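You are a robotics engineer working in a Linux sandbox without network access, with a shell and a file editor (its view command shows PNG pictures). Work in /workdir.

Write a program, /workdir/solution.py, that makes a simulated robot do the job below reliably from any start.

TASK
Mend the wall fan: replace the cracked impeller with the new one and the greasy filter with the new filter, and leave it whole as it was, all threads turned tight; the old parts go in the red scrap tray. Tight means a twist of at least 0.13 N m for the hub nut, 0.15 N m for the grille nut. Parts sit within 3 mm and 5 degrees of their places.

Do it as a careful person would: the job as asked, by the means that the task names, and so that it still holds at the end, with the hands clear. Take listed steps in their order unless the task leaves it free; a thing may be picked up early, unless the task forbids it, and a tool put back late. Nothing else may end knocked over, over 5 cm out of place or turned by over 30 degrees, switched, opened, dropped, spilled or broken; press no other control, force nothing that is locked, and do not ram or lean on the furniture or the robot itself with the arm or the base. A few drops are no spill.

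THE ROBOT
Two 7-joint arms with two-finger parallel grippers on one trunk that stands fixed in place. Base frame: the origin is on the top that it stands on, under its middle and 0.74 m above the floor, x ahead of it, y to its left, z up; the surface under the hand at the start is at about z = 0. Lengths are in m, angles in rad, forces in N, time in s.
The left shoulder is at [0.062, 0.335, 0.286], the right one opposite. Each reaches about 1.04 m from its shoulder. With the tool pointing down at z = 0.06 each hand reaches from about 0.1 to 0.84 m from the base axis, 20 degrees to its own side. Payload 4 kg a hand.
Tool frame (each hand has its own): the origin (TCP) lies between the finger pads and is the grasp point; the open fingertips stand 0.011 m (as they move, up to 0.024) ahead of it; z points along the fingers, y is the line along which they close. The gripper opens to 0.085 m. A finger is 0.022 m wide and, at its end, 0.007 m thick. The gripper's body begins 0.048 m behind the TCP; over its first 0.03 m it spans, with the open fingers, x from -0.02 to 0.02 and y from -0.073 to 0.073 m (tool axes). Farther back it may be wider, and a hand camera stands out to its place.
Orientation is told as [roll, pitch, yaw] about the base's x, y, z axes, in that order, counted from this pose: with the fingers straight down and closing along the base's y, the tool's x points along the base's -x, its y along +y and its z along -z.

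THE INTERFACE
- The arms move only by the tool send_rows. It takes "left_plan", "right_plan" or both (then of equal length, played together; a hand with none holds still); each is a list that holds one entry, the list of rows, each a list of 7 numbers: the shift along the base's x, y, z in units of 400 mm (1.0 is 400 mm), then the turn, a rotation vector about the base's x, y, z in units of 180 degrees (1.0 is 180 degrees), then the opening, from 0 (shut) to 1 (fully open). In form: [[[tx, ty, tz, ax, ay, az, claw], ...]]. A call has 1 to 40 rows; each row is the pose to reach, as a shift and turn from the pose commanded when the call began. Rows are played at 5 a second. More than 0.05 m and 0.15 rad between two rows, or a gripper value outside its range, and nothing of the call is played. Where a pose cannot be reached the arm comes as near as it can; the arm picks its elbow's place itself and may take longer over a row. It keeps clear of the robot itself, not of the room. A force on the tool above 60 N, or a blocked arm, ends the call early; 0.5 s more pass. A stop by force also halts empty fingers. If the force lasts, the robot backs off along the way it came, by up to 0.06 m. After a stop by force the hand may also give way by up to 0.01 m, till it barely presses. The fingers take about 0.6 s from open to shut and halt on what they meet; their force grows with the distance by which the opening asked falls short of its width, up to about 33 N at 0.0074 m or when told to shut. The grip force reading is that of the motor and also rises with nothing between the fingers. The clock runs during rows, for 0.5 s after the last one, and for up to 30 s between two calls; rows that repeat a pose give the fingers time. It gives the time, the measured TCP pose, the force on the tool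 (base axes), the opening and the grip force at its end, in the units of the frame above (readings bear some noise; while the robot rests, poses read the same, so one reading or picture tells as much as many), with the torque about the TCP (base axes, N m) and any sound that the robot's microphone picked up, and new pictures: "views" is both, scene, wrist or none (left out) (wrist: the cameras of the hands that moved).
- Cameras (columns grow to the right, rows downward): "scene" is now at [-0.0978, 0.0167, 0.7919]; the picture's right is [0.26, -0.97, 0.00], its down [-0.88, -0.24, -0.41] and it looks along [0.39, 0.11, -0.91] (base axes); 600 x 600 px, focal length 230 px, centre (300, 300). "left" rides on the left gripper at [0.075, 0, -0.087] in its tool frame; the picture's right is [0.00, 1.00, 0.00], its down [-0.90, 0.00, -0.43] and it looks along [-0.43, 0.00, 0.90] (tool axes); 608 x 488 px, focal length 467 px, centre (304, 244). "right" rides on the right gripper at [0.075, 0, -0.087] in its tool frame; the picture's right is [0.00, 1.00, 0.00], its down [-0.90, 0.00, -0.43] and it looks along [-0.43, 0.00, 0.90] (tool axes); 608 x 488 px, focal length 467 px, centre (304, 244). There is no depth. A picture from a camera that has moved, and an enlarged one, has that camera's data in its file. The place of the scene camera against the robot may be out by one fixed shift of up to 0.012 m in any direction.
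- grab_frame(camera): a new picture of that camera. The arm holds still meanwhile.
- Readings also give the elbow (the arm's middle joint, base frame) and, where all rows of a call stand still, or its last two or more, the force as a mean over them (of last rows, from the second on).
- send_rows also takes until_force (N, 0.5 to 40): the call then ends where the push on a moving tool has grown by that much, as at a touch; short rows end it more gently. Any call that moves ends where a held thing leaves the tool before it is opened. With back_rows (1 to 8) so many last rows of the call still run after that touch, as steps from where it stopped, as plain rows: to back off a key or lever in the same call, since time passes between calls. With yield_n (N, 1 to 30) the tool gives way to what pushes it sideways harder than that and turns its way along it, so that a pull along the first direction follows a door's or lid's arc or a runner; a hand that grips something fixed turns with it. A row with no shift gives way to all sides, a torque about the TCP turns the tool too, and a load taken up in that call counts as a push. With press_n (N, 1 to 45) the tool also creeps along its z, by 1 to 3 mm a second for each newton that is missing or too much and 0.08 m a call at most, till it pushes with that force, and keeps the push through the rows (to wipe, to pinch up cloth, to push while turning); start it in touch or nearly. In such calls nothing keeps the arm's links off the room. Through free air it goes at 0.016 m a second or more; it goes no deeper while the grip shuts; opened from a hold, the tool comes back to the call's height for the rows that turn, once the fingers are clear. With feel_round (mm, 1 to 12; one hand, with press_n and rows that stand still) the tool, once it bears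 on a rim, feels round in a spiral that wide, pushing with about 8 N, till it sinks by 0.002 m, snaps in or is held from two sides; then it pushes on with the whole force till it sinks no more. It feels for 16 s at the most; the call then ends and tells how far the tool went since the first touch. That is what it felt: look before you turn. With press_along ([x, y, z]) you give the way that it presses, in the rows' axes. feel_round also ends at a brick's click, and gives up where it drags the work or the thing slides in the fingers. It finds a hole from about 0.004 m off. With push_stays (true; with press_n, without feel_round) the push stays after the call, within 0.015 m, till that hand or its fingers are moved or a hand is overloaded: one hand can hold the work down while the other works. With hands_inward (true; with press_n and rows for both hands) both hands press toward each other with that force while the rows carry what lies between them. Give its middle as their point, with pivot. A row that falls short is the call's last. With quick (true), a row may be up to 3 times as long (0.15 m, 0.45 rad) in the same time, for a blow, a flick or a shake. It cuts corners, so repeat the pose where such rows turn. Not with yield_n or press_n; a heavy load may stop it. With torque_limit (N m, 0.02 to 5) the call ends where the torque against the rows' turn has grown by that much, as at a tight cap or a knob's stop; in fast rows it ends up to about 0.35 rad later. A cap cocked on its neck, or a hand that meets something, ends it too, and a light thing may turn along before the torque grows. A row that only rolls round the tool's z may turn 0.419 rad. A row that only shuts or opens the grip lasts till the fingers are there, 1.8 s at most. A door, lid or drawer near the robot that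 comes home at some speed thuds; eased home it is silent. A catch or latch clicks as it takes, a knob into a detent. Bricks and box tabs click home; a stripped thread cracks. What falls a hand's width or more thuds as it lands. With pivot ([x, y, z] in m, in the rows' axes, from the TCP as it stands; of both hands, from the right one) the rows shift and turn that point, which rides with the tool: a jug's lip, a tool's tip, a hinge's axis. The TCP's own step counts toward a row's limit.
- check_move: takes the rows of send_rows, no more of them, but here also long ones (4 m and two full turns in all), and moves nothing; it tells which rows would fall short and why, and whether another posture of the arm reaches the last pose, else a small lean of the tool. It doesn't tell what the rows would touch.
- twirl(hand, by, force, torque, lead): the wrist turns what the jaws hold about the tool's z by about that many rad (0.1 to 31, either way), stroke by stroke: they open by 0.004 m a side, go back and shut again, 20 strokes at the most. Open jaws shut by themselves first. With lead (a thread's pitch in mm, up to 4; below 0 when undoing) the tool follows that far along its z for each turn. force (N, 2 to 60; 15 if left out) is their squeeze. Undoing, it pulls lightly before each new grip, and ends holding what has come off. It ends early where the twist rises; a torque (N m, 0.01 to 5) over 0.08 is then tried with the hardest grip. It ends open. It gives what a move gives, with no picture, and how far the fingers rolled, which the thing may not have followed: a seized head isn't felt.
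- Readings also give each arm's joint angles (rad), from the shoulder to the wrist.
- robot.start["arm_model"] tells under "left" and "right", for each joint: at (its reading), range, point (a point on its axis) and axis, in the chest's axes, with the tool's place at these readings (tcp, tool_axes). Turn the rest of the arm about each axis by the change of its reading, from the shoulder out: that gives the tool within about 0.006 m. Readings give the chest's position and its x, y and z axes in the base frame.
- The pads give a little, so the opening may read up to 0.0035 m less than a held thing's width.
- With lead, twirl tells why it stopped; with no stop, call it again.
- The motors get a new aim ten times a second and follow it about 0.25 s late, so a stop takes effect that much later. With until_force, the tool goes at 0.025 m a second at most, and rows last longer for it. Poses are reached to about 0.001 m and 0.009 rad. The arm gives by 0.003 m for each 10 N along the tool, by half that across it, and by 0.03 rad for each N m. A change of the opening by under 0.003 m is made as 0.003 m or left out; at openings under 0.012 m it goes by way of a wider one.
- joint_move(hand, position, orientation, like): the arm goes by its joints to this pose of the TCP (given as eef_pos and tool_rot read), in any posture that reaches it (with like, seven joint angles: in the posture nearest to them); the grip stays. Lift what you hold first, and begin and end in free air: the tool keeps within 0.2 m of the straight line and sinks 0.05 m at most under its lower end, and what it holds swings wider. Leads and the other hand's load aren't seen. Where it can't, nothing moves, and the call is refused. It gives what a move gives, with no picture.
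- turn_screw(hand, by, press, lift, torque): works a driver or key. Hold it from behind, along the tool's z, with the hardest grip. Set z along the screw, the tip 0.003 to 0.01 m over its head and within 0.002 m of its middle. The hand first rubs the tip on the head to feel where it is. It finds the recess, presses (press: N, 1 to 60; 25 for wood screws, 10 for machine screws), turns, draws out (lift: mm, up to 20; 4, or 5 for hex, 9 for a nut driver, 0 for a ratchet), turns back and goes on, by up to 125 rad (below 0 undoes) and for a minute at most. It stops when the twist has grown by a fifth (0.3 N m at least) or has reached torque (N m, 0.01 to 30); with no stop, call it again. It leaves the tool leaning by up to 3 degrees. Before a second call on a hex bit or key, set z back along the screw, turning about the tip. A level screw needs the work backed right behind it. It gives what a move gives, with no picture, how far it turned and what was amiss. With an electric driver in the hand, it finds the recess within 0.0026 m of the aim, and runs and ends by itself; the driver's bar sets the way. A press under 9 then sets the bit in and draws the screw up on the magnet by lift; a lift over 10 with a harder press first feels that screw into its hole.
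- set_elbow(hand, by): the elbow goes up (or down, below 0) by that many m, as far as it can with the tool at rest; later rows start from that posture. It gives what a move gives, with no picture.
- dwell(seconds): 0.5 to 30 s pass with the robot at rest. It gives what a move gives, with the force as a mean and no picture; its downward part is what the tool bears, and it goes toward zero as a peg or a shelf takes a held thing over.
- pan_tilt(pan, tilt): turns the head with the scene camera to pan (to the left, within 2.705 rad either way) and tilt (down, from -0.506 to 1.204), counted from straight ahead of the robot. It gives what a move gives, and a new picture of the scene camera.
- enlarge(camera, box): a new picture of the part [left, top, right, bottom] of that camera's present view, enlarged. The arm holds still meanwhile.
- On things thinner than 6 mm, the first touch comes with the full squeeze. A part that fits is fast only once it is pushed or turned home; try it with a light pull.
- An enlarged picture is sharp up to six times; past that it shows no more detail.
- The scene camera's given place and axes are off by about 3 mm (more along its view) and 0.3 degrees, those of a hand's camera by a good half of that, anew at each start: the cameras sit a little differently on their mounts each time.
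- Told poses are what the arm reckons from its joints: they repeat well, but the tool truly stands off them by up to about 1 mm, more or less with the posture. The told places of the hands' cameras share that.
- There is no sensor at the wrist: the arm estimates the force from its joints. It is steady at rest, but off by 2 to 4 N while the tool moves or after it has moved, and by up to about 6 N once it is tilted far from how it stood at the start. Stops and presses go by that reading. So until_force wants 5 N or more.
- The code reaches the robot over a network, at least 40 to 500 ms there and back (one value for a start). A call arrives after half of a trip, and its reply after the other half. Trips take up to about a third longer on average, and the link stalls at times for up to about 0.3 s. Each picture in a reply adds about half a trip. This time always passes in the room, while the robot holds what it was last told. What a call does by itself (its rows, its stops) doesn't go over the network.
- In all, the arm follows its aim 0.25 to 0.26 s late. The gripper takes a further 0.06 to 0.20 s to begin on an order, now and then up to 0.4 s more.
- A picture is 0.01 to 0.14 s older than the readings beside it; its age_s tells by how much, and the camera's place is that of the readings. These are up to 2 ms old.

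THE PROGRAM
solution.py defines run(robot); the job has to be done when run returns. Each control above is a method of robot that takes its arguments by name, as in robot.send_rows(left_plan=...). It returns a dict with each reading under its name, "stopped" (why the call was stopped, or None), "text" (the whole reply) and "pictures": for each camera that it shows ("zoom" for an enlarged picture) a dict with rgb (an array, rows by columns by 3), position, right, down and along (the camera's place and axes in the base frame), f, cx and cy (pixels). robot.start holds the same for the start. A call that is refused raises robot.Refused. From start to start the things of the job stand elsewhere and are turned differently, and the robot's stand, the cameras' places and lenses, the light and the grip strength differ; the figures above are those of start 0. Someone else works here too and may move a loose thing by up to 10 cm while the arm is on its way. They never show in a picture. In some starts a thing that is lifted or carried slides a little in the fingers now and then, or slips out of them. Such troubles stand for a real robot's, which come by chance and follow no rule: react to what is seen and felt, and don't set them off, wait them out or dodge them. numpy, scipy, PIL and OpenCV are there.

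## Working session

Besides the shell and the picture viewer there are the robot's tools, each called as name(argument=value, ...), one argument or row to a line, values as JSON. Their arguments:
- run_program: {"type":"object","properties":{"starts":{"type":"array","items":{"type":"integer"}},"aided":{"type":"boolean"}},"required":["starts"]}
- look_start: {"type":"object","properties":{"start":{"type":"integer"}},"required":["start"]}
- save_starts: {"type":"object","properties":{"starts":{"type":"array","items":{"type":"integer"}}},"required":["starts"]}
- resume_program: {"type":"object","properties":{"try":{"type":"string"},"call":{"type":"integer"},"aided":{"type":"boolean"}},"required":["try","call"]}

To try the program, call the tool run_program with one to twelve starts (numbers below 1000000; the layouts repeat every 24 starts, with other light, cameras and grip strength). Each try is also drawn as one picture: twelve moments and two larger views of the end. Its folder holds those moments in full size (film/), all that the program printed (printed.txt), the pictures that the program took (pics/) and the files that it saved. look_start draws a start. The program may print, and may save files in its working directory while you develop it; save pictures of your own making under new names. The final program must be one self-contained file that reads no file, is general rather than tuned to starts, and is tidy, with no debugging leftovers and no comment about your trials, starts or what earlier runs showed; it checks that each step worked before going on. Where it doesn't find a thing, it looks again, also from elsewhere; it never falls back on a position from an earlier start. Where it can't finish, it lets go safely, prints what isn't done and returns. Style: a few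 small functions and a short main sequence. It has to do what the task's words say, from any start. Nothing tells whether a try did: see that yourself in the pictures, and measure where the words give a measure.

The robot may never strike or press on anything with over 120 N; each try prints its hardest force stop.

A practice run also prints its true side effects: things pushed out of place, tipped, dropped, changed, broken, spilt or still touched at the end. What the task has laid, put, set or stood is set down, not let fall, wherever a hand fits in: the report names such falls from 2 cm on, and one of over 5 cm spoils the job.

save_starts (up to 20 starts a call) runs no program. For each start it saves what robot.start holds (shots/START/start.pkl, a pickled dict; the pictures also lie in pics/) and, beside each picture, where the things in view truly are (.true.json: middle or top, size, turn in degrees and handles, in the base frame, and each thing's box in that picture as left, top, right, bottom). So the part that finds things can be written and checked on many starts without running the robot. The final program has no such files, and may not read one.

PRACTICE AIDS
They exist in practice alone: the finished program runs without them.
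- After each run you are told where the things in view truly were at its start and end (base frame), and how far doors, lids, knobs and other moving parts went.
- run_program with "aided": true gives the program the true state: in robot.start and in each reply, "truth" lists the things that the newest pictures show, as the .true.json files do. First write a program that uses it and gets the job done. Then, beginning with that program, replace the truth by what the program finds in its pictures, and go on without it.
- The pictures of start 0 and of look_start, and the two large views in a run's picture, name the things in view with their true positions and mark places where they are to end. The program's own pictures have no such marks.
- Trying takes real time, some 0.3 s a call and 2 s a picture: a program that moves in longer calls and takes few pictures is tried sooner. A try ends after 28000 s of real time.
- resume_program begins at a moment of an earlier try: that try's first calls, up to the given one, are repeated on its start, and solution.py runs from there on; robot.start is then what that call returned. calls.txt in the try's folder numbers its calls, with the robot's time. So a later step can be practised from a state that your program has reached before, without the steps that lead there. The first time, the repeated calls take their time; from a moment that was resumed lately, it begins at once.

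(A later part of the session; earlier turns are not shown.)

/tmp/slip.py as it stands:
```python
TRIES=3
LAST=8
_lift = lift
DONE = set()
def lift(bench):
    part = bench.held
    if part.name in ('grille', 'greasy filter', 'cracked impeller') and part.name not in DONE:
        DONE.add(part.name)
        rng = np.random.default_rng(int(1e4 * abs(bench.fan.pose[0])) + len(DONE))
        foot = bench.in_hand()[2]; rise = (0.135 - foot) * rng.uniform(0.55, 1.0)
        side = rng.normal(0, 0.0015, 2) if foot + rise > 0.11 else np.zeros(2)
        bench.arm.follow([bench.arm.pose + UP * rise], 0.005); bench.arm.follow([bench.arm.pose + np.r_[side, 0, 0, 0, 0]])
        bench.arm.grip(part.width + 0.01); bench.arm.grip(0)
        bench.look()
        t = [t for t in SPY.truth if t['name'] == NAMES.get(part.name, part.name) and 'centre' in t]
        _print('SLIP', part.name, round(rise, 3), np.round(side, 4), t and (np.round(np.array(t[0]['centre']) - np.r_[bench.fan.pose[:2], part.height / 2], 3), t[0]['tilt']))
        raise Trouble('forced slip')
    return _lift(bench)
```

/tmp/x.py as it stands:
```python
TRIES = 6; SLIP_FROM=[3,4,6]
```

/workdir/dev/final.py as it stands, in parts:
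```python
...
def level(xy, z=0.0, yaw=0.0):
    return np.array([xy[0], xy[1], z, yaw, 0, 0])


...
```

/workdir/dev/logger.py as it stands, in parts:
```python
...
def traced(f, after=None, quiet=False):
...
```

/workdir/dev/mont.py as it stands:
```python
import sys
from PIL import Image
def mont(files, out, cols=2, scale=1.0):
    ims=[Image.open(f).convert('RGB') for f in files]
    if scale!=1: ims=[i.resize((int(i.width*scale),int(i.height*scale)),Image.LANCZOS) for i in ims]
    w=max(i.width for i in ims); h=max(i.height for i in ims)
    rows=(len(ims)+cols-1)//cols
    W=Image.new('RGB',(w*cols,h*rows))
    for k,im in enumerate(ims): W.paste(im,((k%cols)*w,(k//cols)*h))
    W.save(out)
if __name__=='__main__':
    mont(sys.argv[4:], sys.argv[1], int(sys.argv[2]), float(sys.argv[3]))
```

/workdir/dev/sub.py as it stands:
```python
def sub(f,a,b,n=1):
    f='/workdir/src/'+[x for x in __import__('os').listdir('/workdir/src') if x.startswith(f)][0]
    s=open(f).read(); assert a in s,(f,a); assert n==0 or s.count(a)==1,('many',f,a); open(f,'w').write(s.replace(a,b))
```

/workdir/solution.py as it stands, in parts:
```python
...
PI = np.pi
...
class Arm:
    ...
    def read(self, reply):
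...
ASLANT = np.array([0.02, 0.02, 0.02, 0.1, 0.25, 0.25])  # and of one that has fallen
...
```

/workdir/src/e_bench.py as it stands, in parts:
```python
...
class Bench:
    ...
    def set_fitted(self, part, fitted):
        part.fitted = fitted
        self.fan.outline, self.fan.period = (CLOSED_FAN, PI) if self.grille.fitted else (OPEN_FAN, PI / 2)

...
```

```bash
cd /workdir; cat src/h_steps.py; cat dev/build.sh dev/logger.py dev/slip.py dev/resume.py
```

```text
# ---------------------------------------------------------------- threads and seats

STROKE = 3.6    # a turn of the hand that leaves the elbow near its place
TIGHT = 0.22    # N m, with a margin over what either nut needs


def on_axis(bench, nut, height, turn):
    """The hand's pose on a nut that stands so far up its thread."""
    return level(nut.pose, nut.seat[1] + np.clip(height, 0, nut.travel) + nut.pinch, bench.arm.heading(nut.pose) + turn)


def stroke(bench, nut, height, by, **how):
    """Wind the open hand back and turn the nut, below 0 to undo it; give why that ended and the nut's new height."""
    arm = bench.arm
    start = on_axis(bench, nut, height, np.sign(by) * STROKE / 2 - PI)
    arm.play([*np.linspace(arm.pose, arm.pose + YAW * (start - arm.pose), 16), start], nut.width + 0.012)
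    stopped, rolled = arm.twirl(by=by, lead=np.sign(by) * 1000 * nut.pitch, **how)
    nut.pose = level((start + arm.pose) / 2, *nut.pose[2:4])    # the hand has swung round the thread's axis
    return stopped, height - np.sign(by) * max(rolled, 1) * nut.pitch / (2 * PI)


def unscrew(bench, nut):
    """Undo a nut and lift it off."""
    approach(bench, nut, lambda: on_axis(bench, nut, nut.pose[2] - nut.seat[1], -PI))
    stopped, height = '', nut.pose[2] - nut.seat[1]
    while 'still held' not in stopped:
        if height > nut.travel + 3 * nut.pitch:
            raise Trouble(f'the {nut.name} has not come off')
        stopped, height = stroke(bench, nut, height, -STROKE, force=20)
    take_hold(bench, nut)
    lift(bench)
    bench.arm.straighten()


def start_thread(bench, nut):
    """Turn the held nut, which stands on the tip of its thread, as far as the wrist goes; give its height."""
    arm, start = bench.arm, bench.in_hand()
    turn = (TURN_LOW - TURN_HIGH) * (YAW + UP * nut.pitch / (2 * PI))
    arm.follow([carried(arm.pose, start, start + share * turn) for share in np.linspace(0, 1, 20)])
    nut.pose, bench.held = bench.seat_of(nut), None
    bench.set_fitted(nut, True)
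    arm.grip(nut.width + 0.012)
    return nut.travel + turn[2]


def tighten(bench, nut, height):
    """Turn the nut down until it takes the torque, and takes it again at a new grip."""
    was_tight = False
    while height > -3 * nut.pitch:
        stopped, height = stroke(bench, nut, height, 2 if was_tight else STROKE, force=15, torque=TIGHT)
        if was_tight and 'torque' in stopped:
            return
        was_tight = 'torque' in stopped
    raise Trouble(f'the {nut.name} has not come tight')


def seats(bench, part):
    seat = bench.seat_of(part) + UP * part.travel
    return [seat, seat + YAW * PI] if part is bench.new_filter else [seat]


def lower_into_seat(bench, part):
    """Line the held part up over its place in the fan and lower it until it sits there."""
    arm = bench.arm
    target, yaw = plan_place(bench, seats(bench, part))
    yaw, flip = arm.heading(target) + TURN_HIGH if part.pitch else yaw, target[3] - bench.fan.pose[3]
    for nudge in [(0, 0), (0, 0), *turned([0.0013, 0], np.arange(4) * PI / 2)]:
        for _ in range(3):
            above = hand_at(bench, seats(bench, part)[0] + YAW * flip, yaw)
            travel(bench, above + UP * (0.14 - target[2]))
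            view = bench.look()
            measure_hold(bench, view)
            view.hide(part.hull(bench.in_hand(), 0.002))
            if part.radius and not bench.see(view, bench.fan, bench.fan.pose, 0.11):
                raise Trouble('the fan is not where it was')
            goal = hand_at(bench, seats(bench, part)[0] + YAW * flip + np.r_[nudge, 0, 0, 0, 0], yaw)
            if apart(goal, arm.pose) < 0.01:
                break
        height = arm.lower(goal, 0.006)
        if -0.004 < height < (0.001 if part in bench.nuts else 0.002):
            return
        arm.follow([arm.pose + UP * (0.125 - bench.in_hand()[2])], 0.01)
    raise Trouble(f'the {part.name} does not go into its place')


def sits_right(bench, part):
    """Look whether a part lies in its place in the fan."""
    view = bench.look()
    bench.see(view, bench.fan, bench.fan.pose, 0.02)
    seat = bench.seat_of(part)
    pose = bench.spot(view, part, seat, 0.008, LOOSE * (0.05, 0.05, 1, 1, 1, 1) if part.pitch else LOOSE)
    within = 0.0018 if part.pitch else 0.0028
    return pose is not None and gap(pose, seat) < within and abs(pose[4:]).max() < 0.05


# ---------------------------------------------------------------- the steps

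TRIES = 6


def survey(bench):
    """Get both arms out of the head's view and find everything on the table."""
    if bench.other_arm.pose[2] < 0.7:
        bench.other_arm.raise_high()
    stand_aside(bench)
    things, middle = [bench.fan, bench.leaflet, bench.tray, bench.new_filter, bench.new_impeller], level((0.25, 0.15))
    views = [bench.overview(bench.robot.grab_frame(camera='scene')['pictures']['scene'])]
    for pan in (None, 0.8, -0.2):
        if pan and any(thing.pose is None for thing in things):
            views.append(bench.overview(bench.robot.pan_tilt(pan=pan, tilt=1.2)['pictures']['scene']))
        for thing in things:
            if thing.pose is not None or bench.see(views[-1], thing, middle, 0.65):
                views[-1].hide(thing.hull(thing.pose, 0.002))
    if bench.leaflet.pose is None or bench.fan.pose is None:
        raise Trouble('the fan or the leaflet is not to be seen')
    if bench.table is None:
        bench.note_table(views[0])
    sighted = bench.fan.pose
    find(bench, bench.fan)
    if apart(bench.fan.pose, sighted) < 0.025:
        bench.shift_overview(level(bench.fan.pose - sighted))
    for thing in things:
        if thing.pose is None and not any(bench.see(view, thing, *where) for view, *where in lookouts(bench, middle)):
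            raise Trouble(f'the {thing.name} is nowhere to be seen')


def make_room(bench):
    """If the fan stands too close to the arm to be worked on, move it a little."""
    fan = bench.fan
    for place in work_places(bench):
        if apart(place, fan.pose) == 0 and place[3] == fan.pose[3]:
            return
        if plan_grip(bench, fan, [place]) is not None:
            pick(bench, fan, lambda: [place])
            bench.home = fan.pose * (1, 1, 0, 1, 0, 0) if bench.home is None else bench.home
            return set_down(bench, [place])
    raise Trouble('there is no room to work on the fan')


def calibrate(bench):
    """Look at the fan from all sides to learn how the hand's camera sits on its mount."""
    views, poses = [], []
    for turn, z in ((-1.1, 0.21), (-2.5, 0.16), (-3.9, 0.21), (-5.3, 0.17)):
        hover(bench, bench.fan.pose, z, turn)
        views.append(bench.look())
        poses.append(bench.spot(views[-1], bench.fan, bench.fan.pose, 0.03, LOOSE))
        if poses[-1] is None or apart(poses[-1], poses[0]) > 0.012:
            find(bench, bench.fan)
            raise Trouble('the fan is not where it was')
    bench.mount, pose = find_mount(views, bench.fan.outline, poses)
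    bench.set_pose(bench.fan, pose)


def take_off(bench, part):
    """Take a part off the fan and stand it on the table."""
    def spots():
        return free_spots(bench, part, bench.fan.pose)
    if part.fitted and part.pitch:
        unscrew(bench, part)
    else:
        pick(bench, part, spots)
    set_down(bench, spots())
    set_upright(bench, part)


def scrap(bench, part):
    """Take an old part out of the fan and lay it in the tray."""
    tray = bench.tray

    def spots():
        sideways = (0, -0.01, 0.01) if part.radius else (0,)
        ends = [tray.pose[:2] + turned([x, y], tray.pose[3]) for y in sideways for x in (-0.064, 0.064)]
        return [level(end, 0.004, tray.pose[3] + k * PI / 2) for end in ends for k in range(1 if part.radius else 4)
                if all(other.distance(end) > 0.055 for other in bench.obstacles(part, tray))]

    def look_at_tray():     # from its long side, so that both its ends are in the picture
        hover(bench, tray.pose, 0.24, wrap(tray.pose[3] + PI / 2 - bench.arm.heading(tray.pose), PI) - PI)
        find(bench, tray)
    look_at_tray()
    if not (part.radius and pick_by_blade(bench, part)):
        pick(bench, part, spots)
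    set_down(bench, spots())
    look_at_tray()
    if not tray.holds(placed(part.footprint(), part.pose), 0.002).all():
        raise Trouble(f'the {part.name} is not in the tray')


def fetch(bench, part):
    """Take up a part with the hand upright; if it lies badly for that, first move it to a better place."""
    def targets():
        return [] if part.lie or abs(part.pose[4:]).max() > 0.1 else seats(bench, part)
    for _ in range(3):
        set_upright(bench, part)
        if plan_grip(bench, part, targets(), [0]) is not None:
            return pick(bench, part, targets, [0])
        pick(bench, part, lambda: free_spots(bench, part, bench.fan.pose))
        set_down(bench, free_spots(bench, part, bench.fan.pose))
    raise Trouble(f'there is no way to grip the {part.name}')


def put_on(bench, part):
    """Put a part in its place in the fan; a nut is turned tight."""
    if part.fitted:
        take_off(bench, part)
    if not part.radius:
        hover(bench, bench.fan.pose, 0.2)
        find(bench, bench.fan)
    fetch(bench, part)
    lower_into_seat(bench, part)
    if part.pitch:
        tighten(bench, part, start_thread(bench, part))
        bench.arm.follow([bench.arm.pose + UP * 0.05], 0.02)
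        bench.arm.straighten()
    else:
        release(bench)
        bench.set_fitted(part, True)
    if not sits_right(bench, part):
        raise Trouble(f'the {part.name} does not sit right')


def put_back(bench):
    """Stand the fan where it stood."""
    def at_home():
        return apart(fan.pose, home) < 0.02 and abs(fan.pose[3] - home[3]) < 0.2
    fan, home = bench.fan, bench.home
    if home is not None:
        hover(bench, fan.pose, 0.2)
        find(bench, fan)
        if not at_home():
            pick(bench, fan, lambda: [home])
            set_down(bench, [home])
        if not at_home():
            raise Trouble('the fan is not back in its place')


def persist(bench, step, *parts):
    """Do a step, if need be several times, each time with the hand free; tell whether it worked."""
    for _ in range(TRIES):
        try:
            if bench.troubled:
                let_go(bench)
            step(bench, *parts)
            bench.troubled = False
            return True
        except (Trouble, bench.robot.Refused) as trouble:
            print(f'Trouble: {trouble}')
            bench.troubled = True
    return False


def run(robot):
    bench = Bench(robot)
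    steps = [('find the things', survey),
             ('make room to work', make_room),
             ('set up the camera', calibrate),
             ('take off the first grille nut', take_off, bench.nuts[0]),
             ('take off the second grille nut', take_off, bench.nuts[1]),
             ('take off the grille', take_off, bench.grille),
             ('scrap the greasy filter', scrap, bench.old_filter),
             ('take off the hub nut', take_off, bench.hub_nut),
             ('scrap the cracked impeller', scrap, bench.old_impeller),
             ('fit the new impeller', put_on, bench.new_impeller),
             ('tighten the hub nut', put_on, bench.hub_nut),
             ('fit the new filter', put_on, bench.new_filter),
             ('fit the grille', put_on, bench.grille),
             ('tighten the first grille nut', put_on, bench.nuts[0]),
             ('tighten the second grille nut', put_on, bench.nuts[1]),
             ('put the fan back', put_back)]
    while steps and persist(bench, *steps[0][1:]):
        steps.pop(0)
    persist(bench, stand_aside)
    print('Not done: ' + '; '.join(step[0] for step in steps) if steps else 'The fan is mended.')
#!/bin/bash
cd /workdir; cat src/[a-h]_*.py > dev/final.py
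if [ "$1" = final ]; then cp dev/final.py solution.py; else cat dev/final.py dev/logger.py "$@" > solution.py; fi


# ================================================================ development logger
import pickle, time, traceback, base64, zlib
LOG = open('log.txt', 'w')
STATE = None
FRAMES = open('frames.pkl', 'wb')
FIRST = 0
LAST = 99
CALL0 = 0
DEPTH = [0]
def log(*a):
    print(f'[{SPY.n:4d} {SPY.clock:6.1f}]', '  ' * DEPTH[0] + ' '.join(str(x) for x in a), file=LOG, flush=True)
def fm(p, k=1000):
    p = np.asarray(p, float)
    return '(' + ' '.join(f'{v*1000:.1f}' for v in p[:3]) + (' | ' + ' '.join(f'{v:.3f}' for v in p[3:]) if len(p) > 3 else '') + ')'
class Spy:
    def __init__(s, robot):
        s.robot, s.start, s.Refused, s.n, s.clock, s.truth, s.rep = robot, robot.start, robot.Refused, CALL0, robot.start.get('clock', 0), robot.start.get('truth'), robot.start
    def __getattr__(s, name):
        def call(**kw):
            t0 = time.time()
            try: rep = getattr(s.robot, name)(**kw)
            except s.Refused as e:
                log('REFUSED', name, e); raise
            s.n += 1; s.clock = rep.get('clock', s.clock)
            if rep.get('pictures'):
                s.truth = rep.get('truth'); b = BENCH
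                pickle.dump(dict(n=s.n, k=s.n - CALL0, cam=list(rep['pictures']), position=[p['position'] for p in rep['pictures'].values()], truth=s.truth, pose=b.arm.pose, width=b.arm.width, mount=b.mount, held=b.held and (b.held.name, b.in_hand()), things=[(t.name, t.pose, t.fitted) for t in b.things]), FRAMES); FRAMES.flush()
            side = 'right' if 'right_plan' in kw or kw.get('hand') == 'right' else 'left'
            if side + '_eef_pos' in rep and name not in ('grab_frame', 'enlarge'):
                s.rep = rep
                extra = ' | '.join(l[:260] for l in rep['text'].split('\n') if not l.startswith(('left_', 'right_', 'chest', 'head', 'clock', 'left joints', 'right joints', 'truth')))
                what = {k: (len(v[0]) if k.endswith('_plan') else v) for k, v in kw.items() if k not in ('position', 'orientation', 'like', 'hand')}
                log('.', name[:5], ' '.join(f'{k[:5]}={v}' for k, v in what.items()), fm(np.r_[rep[side + '_eef_pos'], rep[side + '_tool_rot'][::-1]]), 'f', rep[side + '_wrist_force'], 'tz', rep[side + '_torque'][2], 'w', rep[side + '_width'], 'el', np.round(rep[side + '_joint angles'], 2), extra)
            return rep
        return call
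NAMES = {'fan': 'fan housing', 'grille': 'fan grille', 'scrap tray': 'red scrap tray'}
def versus(thing, pose):
    if pose is None: return 'None'
    ts = [t for t in SPY.truth or [] if t['name'] == NAMES.get(thing.name, thing.name) and 'centre' in t]
    if not ts: return fm(pose)
    t = min(ts, key=lambda t: apart(np.array(t['centre']), pose))
    half = {'fan': 0.055, 'grille': 0.018, 'scrap tray': 0.0125, 'leaflet': 0.1325}.get(thing.name, thing.height / 2)
    c = placed([(0, 0, half)], pose)[0]
    return f"{fm(pose)} ERR {fm(c - t['centre'])} yaw {np.degrees(wrap(pose[3] - np.radians(t['yaw'] + 90 * (thing.name == 'leaflet')), thing.period or 1e-9)):.1f} tilt {t['tilt']}"
def brief(a):
    return a.name if isinstance(a, Thing) else fm(a) if isinstance(a, np.ndarray) and a.ndim == 1 else f'{a:.4g}' if isinstance(a, float) else str(a) if isinstance(a, (int, str, bool, np.bool_)) or a is None else ''
def traced(f, after=None, quiet=False):
    def g(*a, **k):
        if not quiet: log('>', f.__name__, *[brief(x) for x in a]); DEPTH[0] += 1
        t0 = time.process_time()
        try: r = f(*a, **k)
        except Exception as e:
            if not quiet: log('!', f.__name__, repr(e))
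            raise
        finally:
            if not quiet: DEPTH[0] -= 1
        if after: log('<', f.__name__, after(r, *a), f'{time.process_time() - t0:.1f}s')
        return r
    g.__name__ = f.__name__
    return g
SHARES = []
_fit = fit
def fit(*a, **k):
    r = _fit(*a, **k); SHARES.append(round(float(r[1]), 2)); return r
def shares():
    s = list(SHARES); SHARES.clear(); return s
Bench.see = traced(Bench.see, lambda r, b, v, th, near, rad: f"{th.name} {r} r{rad:.2f} {sorted(shares())[::-1][:4]} {versus(th, th.pose) if r else None}", True)
Bench.spot = traced(Bench.spot, lambda r, b, v, th, near, rad, *a: f'{th.name} z{near[2]:.3f} r{rad:.3f} {shares()} {versus(th, r)}', True)
Bench.spot_fallen = traced(Bench.spot_fallen, lambda r, b, v, th, near, rad, *a: f'{th.name} lie {th.lie} r{rad:.3f} {sorted(shares())[::-1][:6]} {versus(th, r)}', True)
measure_hold = traced(measure_hold, lambda r, b, *a: f'{b.held.name} {shares()} {versus(b.held, b.in_hand())} off {fm(attitude(b.arm.pose).inv().apply(b.in_hand()[:3] - b.arm.pose[:3]))}', True)
find_mount = traced(find_mount, lambda r, *a: f'{fm(r[0])} {versus(BENCH.fan, r[1])}', True)
Arm.lower = traced(Arm.lower, lambda r, a, goal, *x: f'goal {fm(goal)} height {r*1000:.1f}', True)
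for _n in TRACE if 'TRACE' in globals() else 'tip_over set_upright travel hover stand_aside find approach take_hold pick lift release set_down let_go unscrew start_thread tighten lower_into_seat fetch'.split():
    if _n in globals(): globals()[_n] = traced(globals()[_n])
sits_right = traced(sits_right, lambda r, *a: r, True)
_persist = persist
COUNT = [0]
def persist(bench, step, *parts):
    global BENCH
    BENCH = bench; k = COUNT[0]; COUNT[0] += 1
    if k == 0 and STATE: thaw(bench, pickle.loads(zlib.decompress(base64.b64decode(STATE))))
    if k < FIRST or k > LAST: return True
    log('=====', k, step.__name__, *[p.name for p in parts])
    pickle.dump((SPY.n, freeze(bench)), open(f'state{k}.pkl', 'wb'))
    return _persist(bench, step, *parts)
def freeze(b):
    d = {'things': [(t.pose, t.fitted) for t in b.things], 'fixtures': [dict(vars(t)) for t in b.fixtures], 'table': b.table and dict(vars(b.table)),
         'arms': [(a.pose, a.width, a.opening, a.elbow) for a in (b.arm, b.other_arm)],
         'bare': b.bare and {k: v for k, v in vars(b.bare).items() if k != 'image'}}
    d['rest'] = {k: v for k, v in vars(b).items() if v is None and k not in ('table', 'bare') or isinstance(v, (np.ndarray, float, int, bool))}
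    return d
def thaw(b, d):
    for t, (pose, fitted) in zip(b.things, d['things']): t.pose, t.fitted = pose, fitted
    b.set_fitted(b.grille, b.grille.fitted)
    b.fixtures = [Thing(**t) for t in d['fixtures']]; b.table = d['table'] and Thing(**d['table'])
    for a, s in zip((b.arm, b.other_arm), d['arms']): a.pose, a.width, a.opening, a.elbow = s[:4]
    if d['bare']:
        b.bare = View.__new__(View); vars(b.bare).update(d['bare']); b.bare.image = np.zeros(b.bare.clear.shape + (3,), np.float32)
    vars(b).update(d['rest'])
_print = print
def print(*a, **k):
    if 'file' in k: return _print(*a, **k)
    log('PRINT', *a); _print(f'[{SPY.n} {SPY.clock:.0f}s step {COUNT[0]-1}]', *[str(x)[:110] for x in a])
_run = run
def run(robot):
    global SPY
    SPY = Spy(robot)
    if STATE: SPY.start = {**START, **{k: v for k, v in robot.start.items() if k != 'arm_model'}}
    try: _run(SPY)
    except Exception:
        log(traceback.format_exc()); _print(traceback.format_exc()[-600:])
# forced slips: one per step from SLIP_FROM on, at a random distance from the lift-off
TRIES = 4
SLIP = dict(origin=None, dist=None, done=set(), rng=None)
_lift0, _play0 = lift, Arm.play
def lift(bench):
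    s = SLIP
    if s['rng'] is None:
        s['rng'] = np.random.default_rng(); s['first'] = s['rng'].choice(SLIP_FROM)
    k = COUNT[0] - 1; s['origin'] = None
    if k >= s['first'] and k not in s['done'] and bench.held.name != 'fan' and (ONLY is None or bench.held.name in ONLY):
        s['done'].add(k); s['origin'] = bench.arm.pose[:3].copy(); s['part'] = bench.held
        s['dist'] = s['rng'].uniform(*SLIP_AT)
    return _lift0(bench)
def play(self, poses, openings=None, **stops):
    s, b = SLIP, BENCH
    if s['origin'] is not None and b.held is s['part']:
        far = np.linalg.norm(np.array(poses)[:, :3] - s['origin'], axis=1) > s['dist']
        if far.any():
            k = int(far.argmax()); s['origin'] = None; part = b.held
            poses = np.array(poses)[:k + 2]; op = np.zeros(len(poses)); op[max(k - 1, 0):] = part.width + 0.02
            _play0(self, poses, op, **stops)
            with suppress(Trouble): _play0(self, [self.pose], 0)
            s['at'] = b.in_hand(); s['report'] = part
            raise Trouble('forced slip')
    return _play0(self, poses, openings, **stops)
Arm.play = play
_let_go0 = let_go
def let_go(bench):
    part = SLIP.pop('report', None); res = 'NOT FOUND'
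    try:
        r = _let_go0(bench); res = 'found'; return r
    finally:
        if part:
            t = [t for t in SPY.truth or [] if t['name'] == NAMES.get(part.name, part.name) and 'centre' in t]
            t = t and min(t, key=lambda t: apart(np.array(t['centre']), SLIP['at']))
            log('SLIP', part.name, 'from', fm(np.r_[bench.fan.own(SLIP['at']), SLIP['at'][2]]), 'to', t and (fm(np.r_[bench.fan.own(np.array(t['centre'])), t['centre'][2]]), t['tilt']), res, fm(part.pose))
def print(*a, **k):
    if 'file' in k: return _print(*a, **k)
    log('PRINT', *a)
    if 'forced' not in a[0]: _print(f'[{SPY.n} step {COUNT[0]-1}]', str(a[0])[:60])
SLIP_FROM, ONLY = [3, 5, 7, 9, 11], None

SLIP_AT = (0.02, 0.14)
"""resume.py RUN STEP [LAST]: build solution.py that goes on from that step; prints the call number."""
import sys,pickle,base64,zlib,os,subprocess
run,step=sys.argv[1],int(sys.argv[2]); last=int(sys.argv[3]) if len(sys.argv)>3 else 99
n,d=pickle.load(open(f'/workdir/runs/{run}/state{step}.pkl','rb'))
s=pickle.load(open(f"/workdir/shots/{int(run.split('start')[1])%24}/start.pkl",'rb')); s.pop('pictures'); s.pop('text')
open('/tmp/res.py','w').write(f"STATE={base64.b64encode(zlib.compress(pickle.dumps(d)))!r}\nFIRST={step}\nLAST={last}\nCALL0={n}\nSTART={s!r}\n")
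subprocess.run(['/workdir/dev/build.sh','/tmp/res.py',*sys.argv[4:]]); print('call',n)
```

```bash
cd /workdir; cat dev/sub.py dev/show.sh dev/off.py; cat /tmp/t.py; cat runs/056_start69/printed.txt; ls runs | tail -30 | tr '\n' ' '
```

```text
def sub(f,a,b,n=1):
    f='/workdir/src/'+[x for x in __import__('os').listdir('/workdir/src') if x.startswith(f)][0]
    s=open(f).read(); assert a in s,(f,a); assert n==0 or s.count(a)==1,('many',f,a); open(f,'w').write(s.replace(a,b))
#!/bin/bash
# show.sh RUN FROMSTEP [TOSTEP] : results and troubles only
f=/workdir/runs/$1/log.txt; to=$(( ${3:-98} + 1 ))
sed -n "/===== $2 /,/===== $to /p" $f | grep -E "${PAT:- < | ! |=====|PRINT|REFUSED|twirl|stopped|heard|reach|Error|File}" | sed 's/ el \[[^]]*\]//; s/  */ /g; s/stopped in row \([0-9]*\) (left hand): the force on the tool changed.*/touch \1/; s/ 0.000 0.000)/)/g; s/ [0-9.]*s$//' | cut -c1-${W:-170}
import sys,pickle,json,time,glob,os
exec(open('/workdir/dev/final.py').read())
np.set_printoptions(precision=4,suppress=True,linewidth=200)
def load(f):
    j=json.load(open(f[:-4]+'.json')); j=j.get('camera',j) if isinstance(j.get('camera'),dict) else j
    return {**j,'rgb':cv2.imread(f)[...,::-1].copy()}
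def draw(im,view,outline,pose,k=1,col=(0,255,0),off=(0,0)):
    for p in view.project(placed(seen_points(outline,pose,view),pose)): cv2.circle(im,tuple(np.round(((p+0.5-off)*k-0.5)*16).astype(int)),16,col,-1,cv2.LINE_AA,4)
def crop(view,pic,c,half,k):
    x,y=np.round(view.project(np.array(c))).astype(int); im=cv2.copyMakeBorder(pic['rgb'],600,600,600,600,0)[y+600-half:y+600+half,x+600-half:x+600+half]
    return cv2.resize(np.uint8(255*(im/255.)**0.6),None,fx=k,fy=k,interpolation=cv2.INTER_CUBIC),np.array([x-half,y-half])
def save(ims,n=4):
    while len(ims)%n: ims.append(ims[0]*0)
    cv2.imwrite('/tmp/a.png',np.vstack([np.hstack(ims[i:i+n]) for i in range(0,len(ims),n)])[...,::-1])
class Fake: pass
def bench(s=0):
    r=Fake(); r.start=pickle.load(open(f'/workdir/shots/{s%24}/start.pkl','rb')); return Bench(r)
def frames(run):
    out=[]; f=open(f'/workdir/runs/{run}/frames.pkl','rb'); pics={}
    for j in sorted(glob.glob(f'/workdir/runs/{run}/pics/*.json')):
        if not os.path.basename(j).startswith('000'): pics.setdefault(tuple(json.load(open(j))['position']),[]).append(j[:-5]+'.png')
    while True:
        try: r=pickle.load(f)
        except EOFError: return {r['n']:r for r in out}
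        c=pics.get(tuple(r['position'][0]),[None]); r['file']=c.pop(0) if len(c)>1 else c[0]; r['run']=run; out.append(r)
def view_of(r):
    pic=load(r['file']); v=View(pic,r['mount'] if r['cam']==['left'] else np.zeros(6))
    if r['cam']==['left']:
        for shape in finger_shapes(r['width']): v.hide(placed(shape,r['pose']))
    return pic,v
NAMES={'fan':'fan housing','grille':'fan grille','scrap tray':'red scrap tray'}
def true_poses(r,th):
    half={'fan':0.055,'grille':0.018,'scrap tray':0.0125,'leaflet':0.1325}.get(th.name,th.height/2)
    return [level(t['centre'],t['centre'][2]-half,np.radians(t['yaw']+90*(th.name=='leaflet'))) for t in r['truth'] or [] if t['name']==NAMES.get(th.name,th.name) and 'centre' in t]
def overlay(r,th,pose,outline=None):
    pic,v=view_of(r); im=np.uint8(255*(pic['rgb']/255.)**0.7); im[v.clear==0]//=2; o=th.outline if outline is None else outline
    m=match(v,o,pose,3); px=v.project(placed(m[0],pose)); d=abs(((px-m[1])*m[2]).sum(1))
    for p,s,dd,c in zip(px,m[3],d,m[4]):
        cv2.circle(im,tuple(np.round(p*16).astype(int)),24,(90,90,255) if not c else (255,0,0) if s==0 else (255,0,255) if dd>max(1.2,0.0006/v.pixel_size(pose[:3])) else (0,255,0) if s>0.7 else (255,255,0),-1,cv2.LINE_AA,4)
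    return im
def thawed(run,k):
    src=open('/workdir/dev/logger.py').read(); exec(src[src.index('def thaw'):src.index('_print = print')],globals())
    b=bench(int(run.split('start')[1])); thaw(b,pickle.load(open(f'/workdir/runs/{run}/state{k}.pkl','rb'))[1]); return b
def restore(b,r):
    for t,(n,p,f) in zip(b.things,r['things']): t.pose,t.fitted=p,f
    b.set_fitted(b.grille,b.grille.fitted)
exec(open('/workdir/dev/off.py').read())
for run,ns in (('055_start10',(293,297,300)),('055_start19',(367,))):
    F=frames(run); b=thawed(run,8); b.troubled=True
    keys=[k for k in F if k>=(285 if '10' in run else 355)][:7]; ims=[]
    for n in keys:
        r=F[n]; restore(b,r); p=b.old_impeller; pic,v=view_of(r); p.fitted=False
        t=[t for t in r['truth'] or [] if t['name']=='cracked impeller' and 'centre' in t]
        t0=time.time(); pose=b.spot_fallen(v,p,level(b.fan.pose),0.12)
        print(run,n,round(time.time()-t0,1),pose,t and (t[0]['centre'],t[0]['tilt']))
        if pose is not None:
            p.pose=pose; print('    grip',plan_blade_grip(b,p))
        ims.append(cv2.resize(overlay(r,p,pose) if pose is not None else pic['rgb'],None,fx=0.65,fy=0.65,interpolation=cv2.INTER_AREA))
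    ALL=globals().get('ALL',[])+ims[1:5]
save(ALL,4)
Trouble: there is nothing between the fingers
Trouble: there is nothing between the fingers
Trouble: there is nothing between the fingers
Trouble: there is nothing between the fingers
Trouble: there is nothing between the fingers
Trouble: there is nothing between the fingers
Not done: scrap the cracked impeller; fit the new impeller; tighten the hub nut; fit the new filter; fit the grille; tighten the first grille nut; tighten the second grille nut; put the fan back
048_start2 049_start2 050_start2 051_start2 052_start0 052_start12 052_start13 052_start2 052_start3 052_start4 053_start2 054_start13 055_start10 055_start12 055_start16 055_start19 055_start5 055_start9 056_start60 056_start61 056_start62 056_start63 056_start64 056_start65 056_start66 056_start67 056_start68 056_start69 056_start70 056_start71 
```

```bash
cd /workdir; python3 - <<'E'
import sys; sys.path.insert(0,'dev')
from sub import sub
sub('e',"""        if part.radius and not part.lies:       # an impeller can lodge steeply in the duct
            tries += [(0, np.r_[self.fan.pose[:2], 0.058, yaw, 1, 0], 0.025, ASLANT, 0.006) for yaw in np.arange(12) * PI / 6]
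""","")
E
echo "LAST=8" > /tmp/x.py; dev/build.sh /tmp/x.py; python3 -c "import ast;ast.parse(open('solution.py').read())"
```

```text
(no output)
```

run_program(
  starts=[69],
  aided=true,
)

```text
start 69: the program ran to its end; ended at 900 s after 288 calls; force stops 0; side effects: none; picture: runs/057_start69/film.png
truly, at the start (base frame, m): fan housing middle [0.15, 0.174, 0.055], turned -88.0 degrees; new impeller middle [0.264, -0.013, 0.012], turned -7.0 degrees; new filter middle [0.203, -0.236, 0.011], turned -66.0 degrees; fan grille middle [0.15, 0.174, 0.097], turned -88.0 degrees; grille nut middle [0.147, 0.248, 0.107], turned -88.0 degrees; grille nut middle [0.152, 0.1, 0.107], turned -88.0 degrees; greasy filter middle [0.15, 0.174, 0.083], turned -88.0 degrees; red scrap tray top [0.26, 0.49, 0.004], turned -90.0 degrees; leaflet middle [0.521, 0.159, 0.133], turned -95.0 degrees; red scrap tray middle [0.26, 0.49, 0.013], turned -90.0 degrees
truly, at the end (base frame, m): fan housing middle [0.287, 0.154, 0.055], turned -88.0 degrees; new impeller middle [0.264, -0.013, 0.012], turned -7.0 degrees; new filter middle [0.203, -0.236, 0.011], turned -66.0 degrees; fan grille middle [0.482, 0.513, 0.018], turned 1.0 degrees; hub nut middle [0.143, -0.006, 0.009], turned -50.0 degrees; grille nut middle [0.161, -0.105, 0.008], turned -117.0 degrees; grille nut middle [0.321, -0.146, 0.008], turned -79.0 degrees; cracked impeller middle [0.268, 0.425, 0.016], turned -160.0 degrees; greasy filter middle [0.26, 0.554, 0.015], turned 0.0 degrees; red scrap tray top [0.26, 0.49, 0.004], turned -90.0 degrees; red scrap tray middle [0.26, 0.49, 0.013], turned -90.0 degrees; leaflet middle [0.521, 0.159, 0.133], turned -95.0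 degrees
[214 776s step 7] Trouble: something is in the way of the hub nut
[254 835s step 8] Trouble: there is nothing between the fingers
[288 900s step 16] The fan is mended.
```

```bash
cd /workdir; W=190 dev/show.sh 057_start69 7 8 | head -90
```

```text
[ 173 569.6] ===== 7 take_off hub nut
[ 178 576.8] < see fan True r0.12 [0.8, 0.51, 0.47, 0.33] (286.5 154.5 -0.3 | -1.536) ERR (-0.5 1.5 -0.3) yaw -0.0 tilt 0
[ 178 576.8] < spot hub nut z0.052 r0.006 [1.0] (286.7 154.3 51.8 | -1.536) ERR (-0.3 1.3 -0.2) yaw 0.0 tilt 0
[ 178 576.8] < see hub nut True r0.12 [] (286.7 154.3 51.8 | -1.536) ERR (-0.3 1.3 -0.2) yaw 0.0 tilt 0
[ 181 583.6] < lower goal (286.7 154.3 58.5 | -3.817) height 0.3
[ 182 583.6] < spot hub nut z0.052 r0.005 [0.97] (286.7 154.6 52.0 | -1.536) ERR (-0.3 1.6 0.0) yaw 0.0 tilt 0
[ 184 600.0] . twirl by=-3.6 lead=-1.25 force=20 (286.8 152.8 79.5 | -2.021 0.002 0.000) f [1.2, -0.4, 0.9] tz 0.03 w 0.0387 fingers rolled: -3.595 | strokes: 2
[ 186 616.2] . twirl by=-3.6 lead=-1.25 force=20 (287.3 153.7 80.1 | -2.016 0.000 -0.002) f [0.4, -0.6, -1.6] tz -0.07 w 0.0387 fingers rolled: -3.595 | strokes: 2
[ 188 632.6] . twirl by=-3.6 lead=-1.25 force=20 (287.3 153.5 80.6 | -2.014 0.002 -0.005) f [0.6, 0.7, 1.0] tz -0.06 w 0.0387 fingers rolled: -3.595 | strokes: 2
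[ 190 648.9] . twirl by=-3.6 lead=-1.25 force=20 (287.1 153.1 82.1 | -2.019 -0.002 -0.002) f [1.8, 0.1, 1.0] tz 0.07 w 0.0384 fingers rolled: -3.595 | strokes: 2
[ 192 665.1] . twirl by=-3.6 lead=-1.25 force=20 (287.4 153.5 82.4 | -2.023 0.000 -0.005) f [0.2, -1.3, 0.1] tz 0.01 w 0.0387 fingers rolled: -3.595 | strokes: 2
[ 194 681.3] . twirl by=-3.6 lead=-1.25 force=20 (286.9 153.4 82.7 | -2.016 0.001 0.000) f [0.1, 0.1, -1.0] tz -0.02 w 0.0384 fingers rolled: -3.595 | strokes: 2
[ 196 697.5] . twirl by=-3.6 lead=-1.25 force=20 (287.1 153.7 83.5 | -2.018 0.000 0.002) f [0.8, -1.6, -0.1] tz -0.18 w 0.0387 fingers rolled: -3.595 | strokes: 2
[ 198 714.0] . twirl by=-3.6 lead=-1.25 force=20 (287.2 153.3 84.7 | -2.016 0.000 0.004) f [-0.4, -1.2, 0.0] tz 0.0 w 0.0387 fingers rolled: -3.595 | strokes: 2
[ 200 730.2] . twirl by=-3.6 lead=-1.25 force=20 (287.1 153.2 84.8 | -2.016) f [1.2, 0.0, 0.2] tz -0.05 w 0.0387 fingers rolled: -3.595 | strokes: 2
[ 202 746.4] . twirl by=-3.6 lead=-1.25 force=20 (287.2 153.5 85.4 | -2.016 0.000 -0.005) f [1.0, -0.5, -0.8] tz 0.05 w 0.0387 fingers rolled: -3.595 | strokes: 2
[ 204 760.5] . twirl by=-3.6 lead=-1.25 force=20 (287.3 152.9 90.6 | -2.018 0.000 -0.002) f [3.7, -1.9, -1.1] tz -0.13 w 0.0261 fingers rolled: -3.595 | strokes: 2 | stopped: it has come off
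[ 206 761.2] < measure_hold hub nut [1.0, 1.0, 1.0] (286.8 152.7 64.2 | -1.536) ERR (-0.2 -0.3 0.2) yaw 0.0 tilt 0 off (0.4 -0.3 -6.3)
[ 211 770.9] < measure_hold hub nut [1.0, 1.0, 1.0] (140.6 -4.6 65.0 | -2.724) ERR (-0.4 0.4 -0.0) yaw -0.0 tilt 0 off (0.6 -1.0 -6.3)
[ 213 775.3] . send_ left_=20 until=7 (142.4 -5.2 34.1 | 3.078 0.000 -0.002) f [1.1, -0.2, 0.0] tz -0.04 w 0.0252 touch 15
[ 213 775.3] < lower goal (141.5 -5.8 6.3 | -3.204 0.000 -0.002) height 7.8
[ 214 776.1] ! set_down Trouble('something is in the way of the hub nut')
[ 214 776.1] PRINT Trouble: something is in the way of the hub nut
[ 217 778.4] < measure_hold hub nut [0.0, 1.0] (139.3 -5.1 7.5 | -2.723) ERR (-0.7 0.9 0.5) yaw 0.0 tilt 0 off (2.3 -1.1 -13.8)
[ 219 781.3] . send_ left_=9 until=7 (143.4 -5.9 33.9 | 3.079 0.000 -0.002) f [0.7, -0.7, -0.2] tz 0.1 w 0.0252 touch 7
[ 219 781.3] < lower goal (143.2 -6.1 13.8 | -3.204 0.000 -0.002) height 0.1
[ 222 783.8] < spot_fallen hub nut lie 0 r0.120 [1.0, 1.0, 0.67, 0.41, 0.29, 0.0] (142.0 -5.3 -0.1 | -2.722) ERR (-0.0 0.7 -0.1) yaw 0.0 tilt 0
[ 222 783.8] < see hub nut True r0.12 [] (142.0 -5.3 -0.1 | -2.722) ERR (-0.0 0.7 -0.1) yaw 0.0 tilt 0
[ 224 787.5] < spot_fallen hub nut lie 0 r0.120 [1.0, 1.0, 0.67, 0.42, 0.4, 0.27] (142.0 -5.0 -0.1 | -2.722) ERR (-0.0 1.0 -0.1) yaw 0.0 tilt 0
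[ 224 787.5] < see hub nut True r0.12 [] (142.0 -5.0 -0.1 | -2.722) ERR (-0.0 1.0 -0.1) yaw 0.0 tilt 0
[ 227 795.9] < lower goal (142.0 -5.0 6.4 | -3.201) height -0.6
[ 228 795.9] < spot hub nut z-0.000 r0.005 [1.0] (141.6 -5.2 0.1 | -2.722) ERR (-0.4 0.8 0.1) yaw 0.0 tilt 0
[ 230 797.4] < measure_hold hub nut [1.0, 1.0, 1.0] (140.9 -4.3 -0.5 | -2.722) ERR (-1.1 0.7 -0.5) yaw 0.0 tilt 0 off (1.5 -1.0 -6.1)
[ 233 799.8] < measure_hold hub nut [1.0, 1.0, 1.0] (141.9 -5.5 16.0 | -2.720) ERR (-1.1 0.5 0.0) yaw 0.0 tilt 0 off (1.3 -0.8 -5.8)
[ 235 802.9] . send_ left_=10 until=7 (142.7 -5.6 25.4 | 3.079 0.002 0.004) f [-0.3, -0.1, 1.2] tz 0.03 w 0.0261 touch 8
[ 235 802.9] < lower goal (142.2 -5.7 5.8 | -3.204 0.002 0.004) height -0.4
[ 238 805.5] < spot_fallen hub nut lie 0 r0.120 [1.0, 1.0, 0.67, 0.38, 0.34, 0.18] (142.6 -4.9 -0.0 | -2.722) ERR (-0.4 1.1 -0.0) yaw 0.0 tilt 0
[ 238 805.5] < see hub nut True r0.12 [] (142.6 -4.9 -0.0 | -2.722) ERR (-0.4 1.1 -0.0) yaw 0.0 tilt 0
[ 238 805.5] ===== 8 scrap cracked impeller
[ 243 816.9] < see scrap tray True r0.12 [0.96, 0.64, 0.63, 0.59] (259.7 491.1 -0.8 | 1.572) ERR (-0.3 1.1 -1.3) yaw 0.1 tilt 0
[ 247 824.6] < see fan True r0.12 [0.75, 0.47, 0.46, 0.4] (286.8 154.8 -0.6 | -1.535) ERR (-0.2 0.8 -0.6) yaw 0.0 tilt 0
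[ 247 824.6] < spot cracked impeller z0.028 r0.006 [0.99] (286.8 154.8 27.9 | -1.526) ERR (-0.2 1.8 -0.1) yaw 0.6 tilt 0
[ 247 824.6] < see cracked impeller True r0.12 [] (286.8 154.8 27.9 | -1.526) ERR (-0.2 1.8 -0.1) yaw 0.6 tilt 0
[ 250 831.5] < lower goal (286.8 154.8 46.8 | -4.145 0.080 0.000) height 1.0
[ 251 831.5] < spot cracked impeller z0.028 r0.005 [0.87] (286.7 155.1 28.5 | -1.524) ERR (-0.3 2.1 0.5) yaw 0.7 tilt 0
[ 253 833.3] < measure_hold cracked impeller [0.87, 0.88] (287.2 155.1 28.5 | -1.525 -0.001 -0.004) ERR (0.2 2.1 0.5) yaw 0.6 tilt 0 off (2.1 -0.6 -19.3)
[ 254 834.9] . send_ left_=22 until=10 (286.0 155.9 90.9 | 2.141 0.079 -0.005) f [0.6, -1.8, -1.0] tz -0.1 w 0.0252 stopped in row 6 (left hand): the held thing left the tool; the commanded 
[ 254 834.9] ! lift Trouble('there is nothing between the fingers')
[ 254 834.9] ! pick Trouble('there is nothing between the fingers')
[ 254 834.9] PRINT Trouble: there is nothing between the fingers
[ 255 838.9] ! lift Trouble('there is nothing between the fingers')
[ 259 842.4] < spot_fallen cracked impeller lie 0 r0.120 [0.93, 0.92, 0.78, 0.76, 0.44, 0.31] (286.5 154.5 27.8 | -1.555) ERR (-0.5 1.5 -0.2) yaw 0.9 tilt 0
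[ 259 842.4] < see cracked impeller True r0.12 [] (286.5 154.5 27.8 | -1.555) ERR (-0.5 1.5 -0.2) yaw 0.9 tilt 0
[ 263 851.8] < see scrap tray True r0.12 [0.95, 0.62, 0.62, 0.6] (259.8 491.1 -0.7 | 1.572) ERR (-0.2 1.1 -1.2) yaw 0.1 tilt 0
[ 268 860.9] < spot_fallen cracked impeller lie 0 r0.120 [1.0, 0.98, 0.45, 0.43, 0.32, 0.27] (286.5 154.3 28.6 | -1.553) ERR (-0.5 1.3 0.6) yaw 1.0 tilt 0
[ 268 860.9] < see cracked impeller True r0.12 [] (286.5 154.3 28.6 | -1.553) ERR (-0.5 1.3 0.6) yaw 1.0 tilt 0
[ 271 870.1] < lower goal (286.5 154.3 47.4 | -3.826 0.080 0.000) height -0.3
[ 272 870.1] < spot cracked impeller z0.029 r0.005 [0.88] (286.3 154.5 28.7 | -1.553) ERR (-0.7 1.5 0.7) yaw 1.0 tilt 0
[ 274 871.4] < measure_hold cracked impeller [0.94, 0.94] (286.2 155.5 28.2 | -1.554 0.002 0.003) ERR (-0.9 2.4 0.2) yaw 1.0 tilt 0 off (2.8 -0.6 -19.2)
[ 281 886.4] < measure_hold cracked impeller [0.97, 0.97] (270.1 427.0 70.5 | -2.705 -0.002 0.001) ERR (1.2 2.0 0.5) yaw 1.0 tilt 0 off (2.8 0.2 -19.0)
[ 283 891.3] . send_ left_=20 until=7 (269.9 427.8 46.6 | 1.295 0.080 -0.002) f [0.3, -0.8, 0.8] tz 0.05 w 0.0393 touch 17
[ 283 891.3] < lower goal (269.8 425.8 23.1 | -4.986 0.080 0.003) height 3.5
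[ 286 894.0] < spot_fallen cracked impeller lie 0 r0.120 [0.99, 0.99, 0.99, 0.99, 0.28, 0.24] (269.0 426.9 4.4 | -2.787) ERR (1.0 1.9 0.4) yaw 0.3 tilt 0
[ 286 894.0] < see cracked impeller True r0.12 [] (269.0 426.9 4.4 | -2.787) ERR (1.0 1.9 0.4) yaw 0.3 tilt 0
[ 288 899.7] < see scrap tray True r0.12 [0.96, 0.62, 0.6, 0.51] (259.6 490.8 -1.1 | 1.570) ERR (-0.4 0.8 -1.6) yaw -0.0 tilt 0
[ 288 899.7] PRINT The fan is mended.
```

```bash
cd /workdir; sed -n 285,312p runs/056_start69/calls.txt | cut -c1-160; ls runs/056_start69/pics | grep png | sed -n 45,75p | tr '\n' ' '
```

```text
285 920.2 s send_rows
286 920.3 s grab_frame
287 923.6 s send_rows
288 924.4 s send_rows
289 928.5 s send_rows
290 928.6 s grab_frame
291 930.0 s send_rows
292 931.0 s send_rows
293 932.4 s send_rows
294 934.1 s send_rows
295 936.2 s joint_move
296 939.3 s send_rows
297 942.0 s joint_move
271_left.png 273_left.png 281_left.png 283_left.png 285_left.png 289_left.png 294_left.png 298_left.png 302_left.png 307_left.png 309_left.png 313_left.png 318_left.png 320_left.png 325_left.png 330_left.png 332_left.png 336_left.png 
```

```bash
cd /workdir; sed -n 298,312p runs/056_start69/calls.txt; cd runs/056_start69/pics; python3 /workdir/dev/mont.py /tmp/a.png 3 0.7 283_left.png 285_left.png 289_left.png 294_left.png 298_left.png 302_left.png
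```

```text
(no output)
```

View /tmp/a.png

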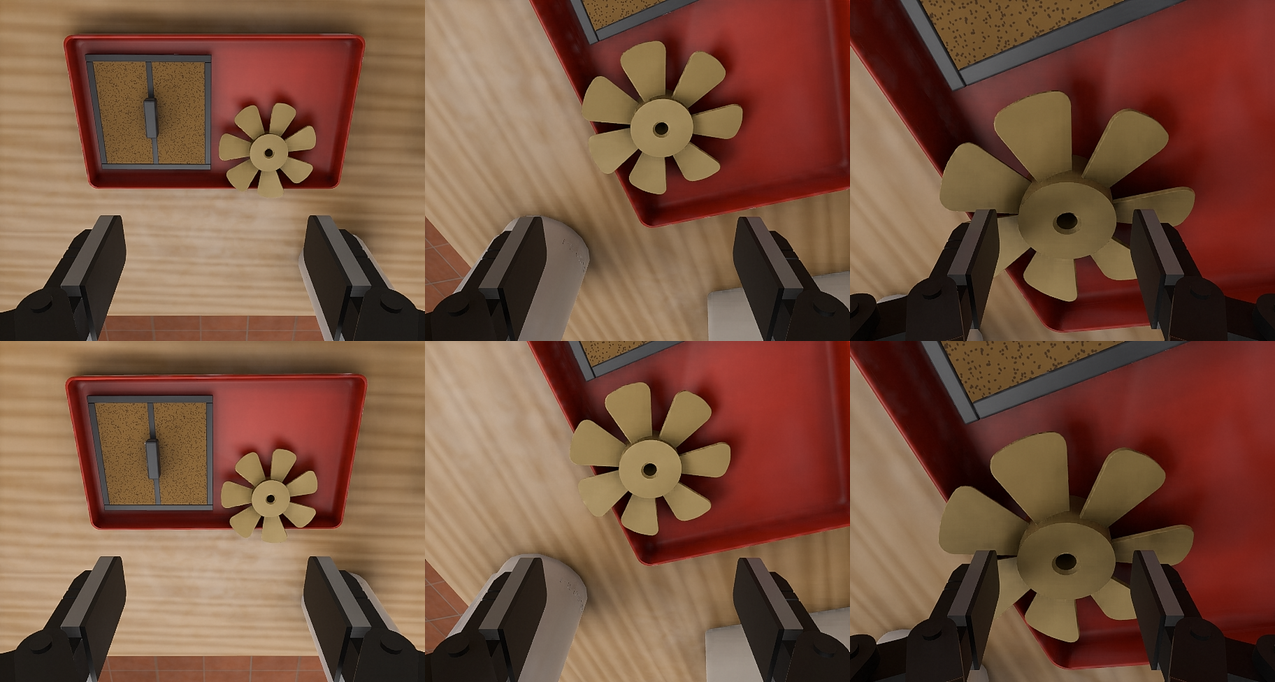

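```bash
cd /workdir; cat > /tmp/x.py <<'E'
CALL0=297
_thaw0=thaw
def thaw(b,d):
    _thaw0(b,d); b.arm.read(SPY.start); b.arm.opening=b.arm.width
    b.set_fitted(b.old_impeller,False); b.old_impeller.pose=level((0.212,0.419),0.004); b.troubled=True
for _n in ['pick_by_blade']: globals()[_n]=traced(globals()[_n])
E
python3 dev/resume.py 057_start69 8 8 /tmp/x.py
```

```text
call 238
```

resume_program(
  try="056_start69",
  call=297,
  aided=true,
)

```text
start 69: the program ran to its end; ended at 1000 s after 36 calls; force stops 0; side effects: none; picture: runs/058_start69/film.png
truly, at the start (base frame, m): fan housing middle [0.15, 0.174, 0.055], turned -88.0 degrees; new impeller middle [0.264, -0.013, 0.012], turned -7.0 degrees; new filter middle [0.203, -0.236, 0.011], turned -66.0 degrees; fan grille middle [0.15, 0.174, 0.097], turned -88.0 degrees; grille nut middle [0.147, 0.248, 0.107], turned -88.0 degrees; grille nut middle [0.152, 0.1, 0.107], turned -88.0 degrees; greasy filter middle [0.15, 0.174, 0.083], turned -88.0 degrees; red scrap tray top [0.26, 0.49, 0.004], turned -90.0 degrees; leaflet middle [0.521, 0.159, 0.133], turned -95.0 degrees; red scrap tray middle [0.26, 0.49, 0.013], turned -90.0 degrees
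truly, at the end (base frame, m): fan housing middle [0.287, 0.154, 0.055], turned -87.0 degrees; new impeller middle [0.264, -0.013, 0.012], turned -7.0 degrees; new filter middle [0.203, -0.236, 0.011], turned -66.0 degrees; fan grille middle [0.481, 0.514, 0.018], turned 0.0 degrees; hub nut middle [0.141, -0.005, 0.009], turned -50.0 degrees; grille nut middle [0.161, -0.105, 0.008], turned -115.0 degrees; grille nut middle [0.321, -0.146, 0.008], turned -79.0 degrees; cracked impeller middle [0.257, 0.427, 0.016], turned 160.0 degrees; greasy filter middle [0.26, 0.555, 0.015], turned 0.0 degrees; red scrap tray top [0.26, 0.49, 0.004], turned -90.0 degrees; red scrap tray middle [0.26, 0.49, 0.013], turned -90.0 degrees; leaflet middle [0.521, 0.159, 0.133], turned -95.0 degrees
[312 969s step 8] Trouble: there is nothing between the fingers
[333 1000s step 16] The fan is mended.
```

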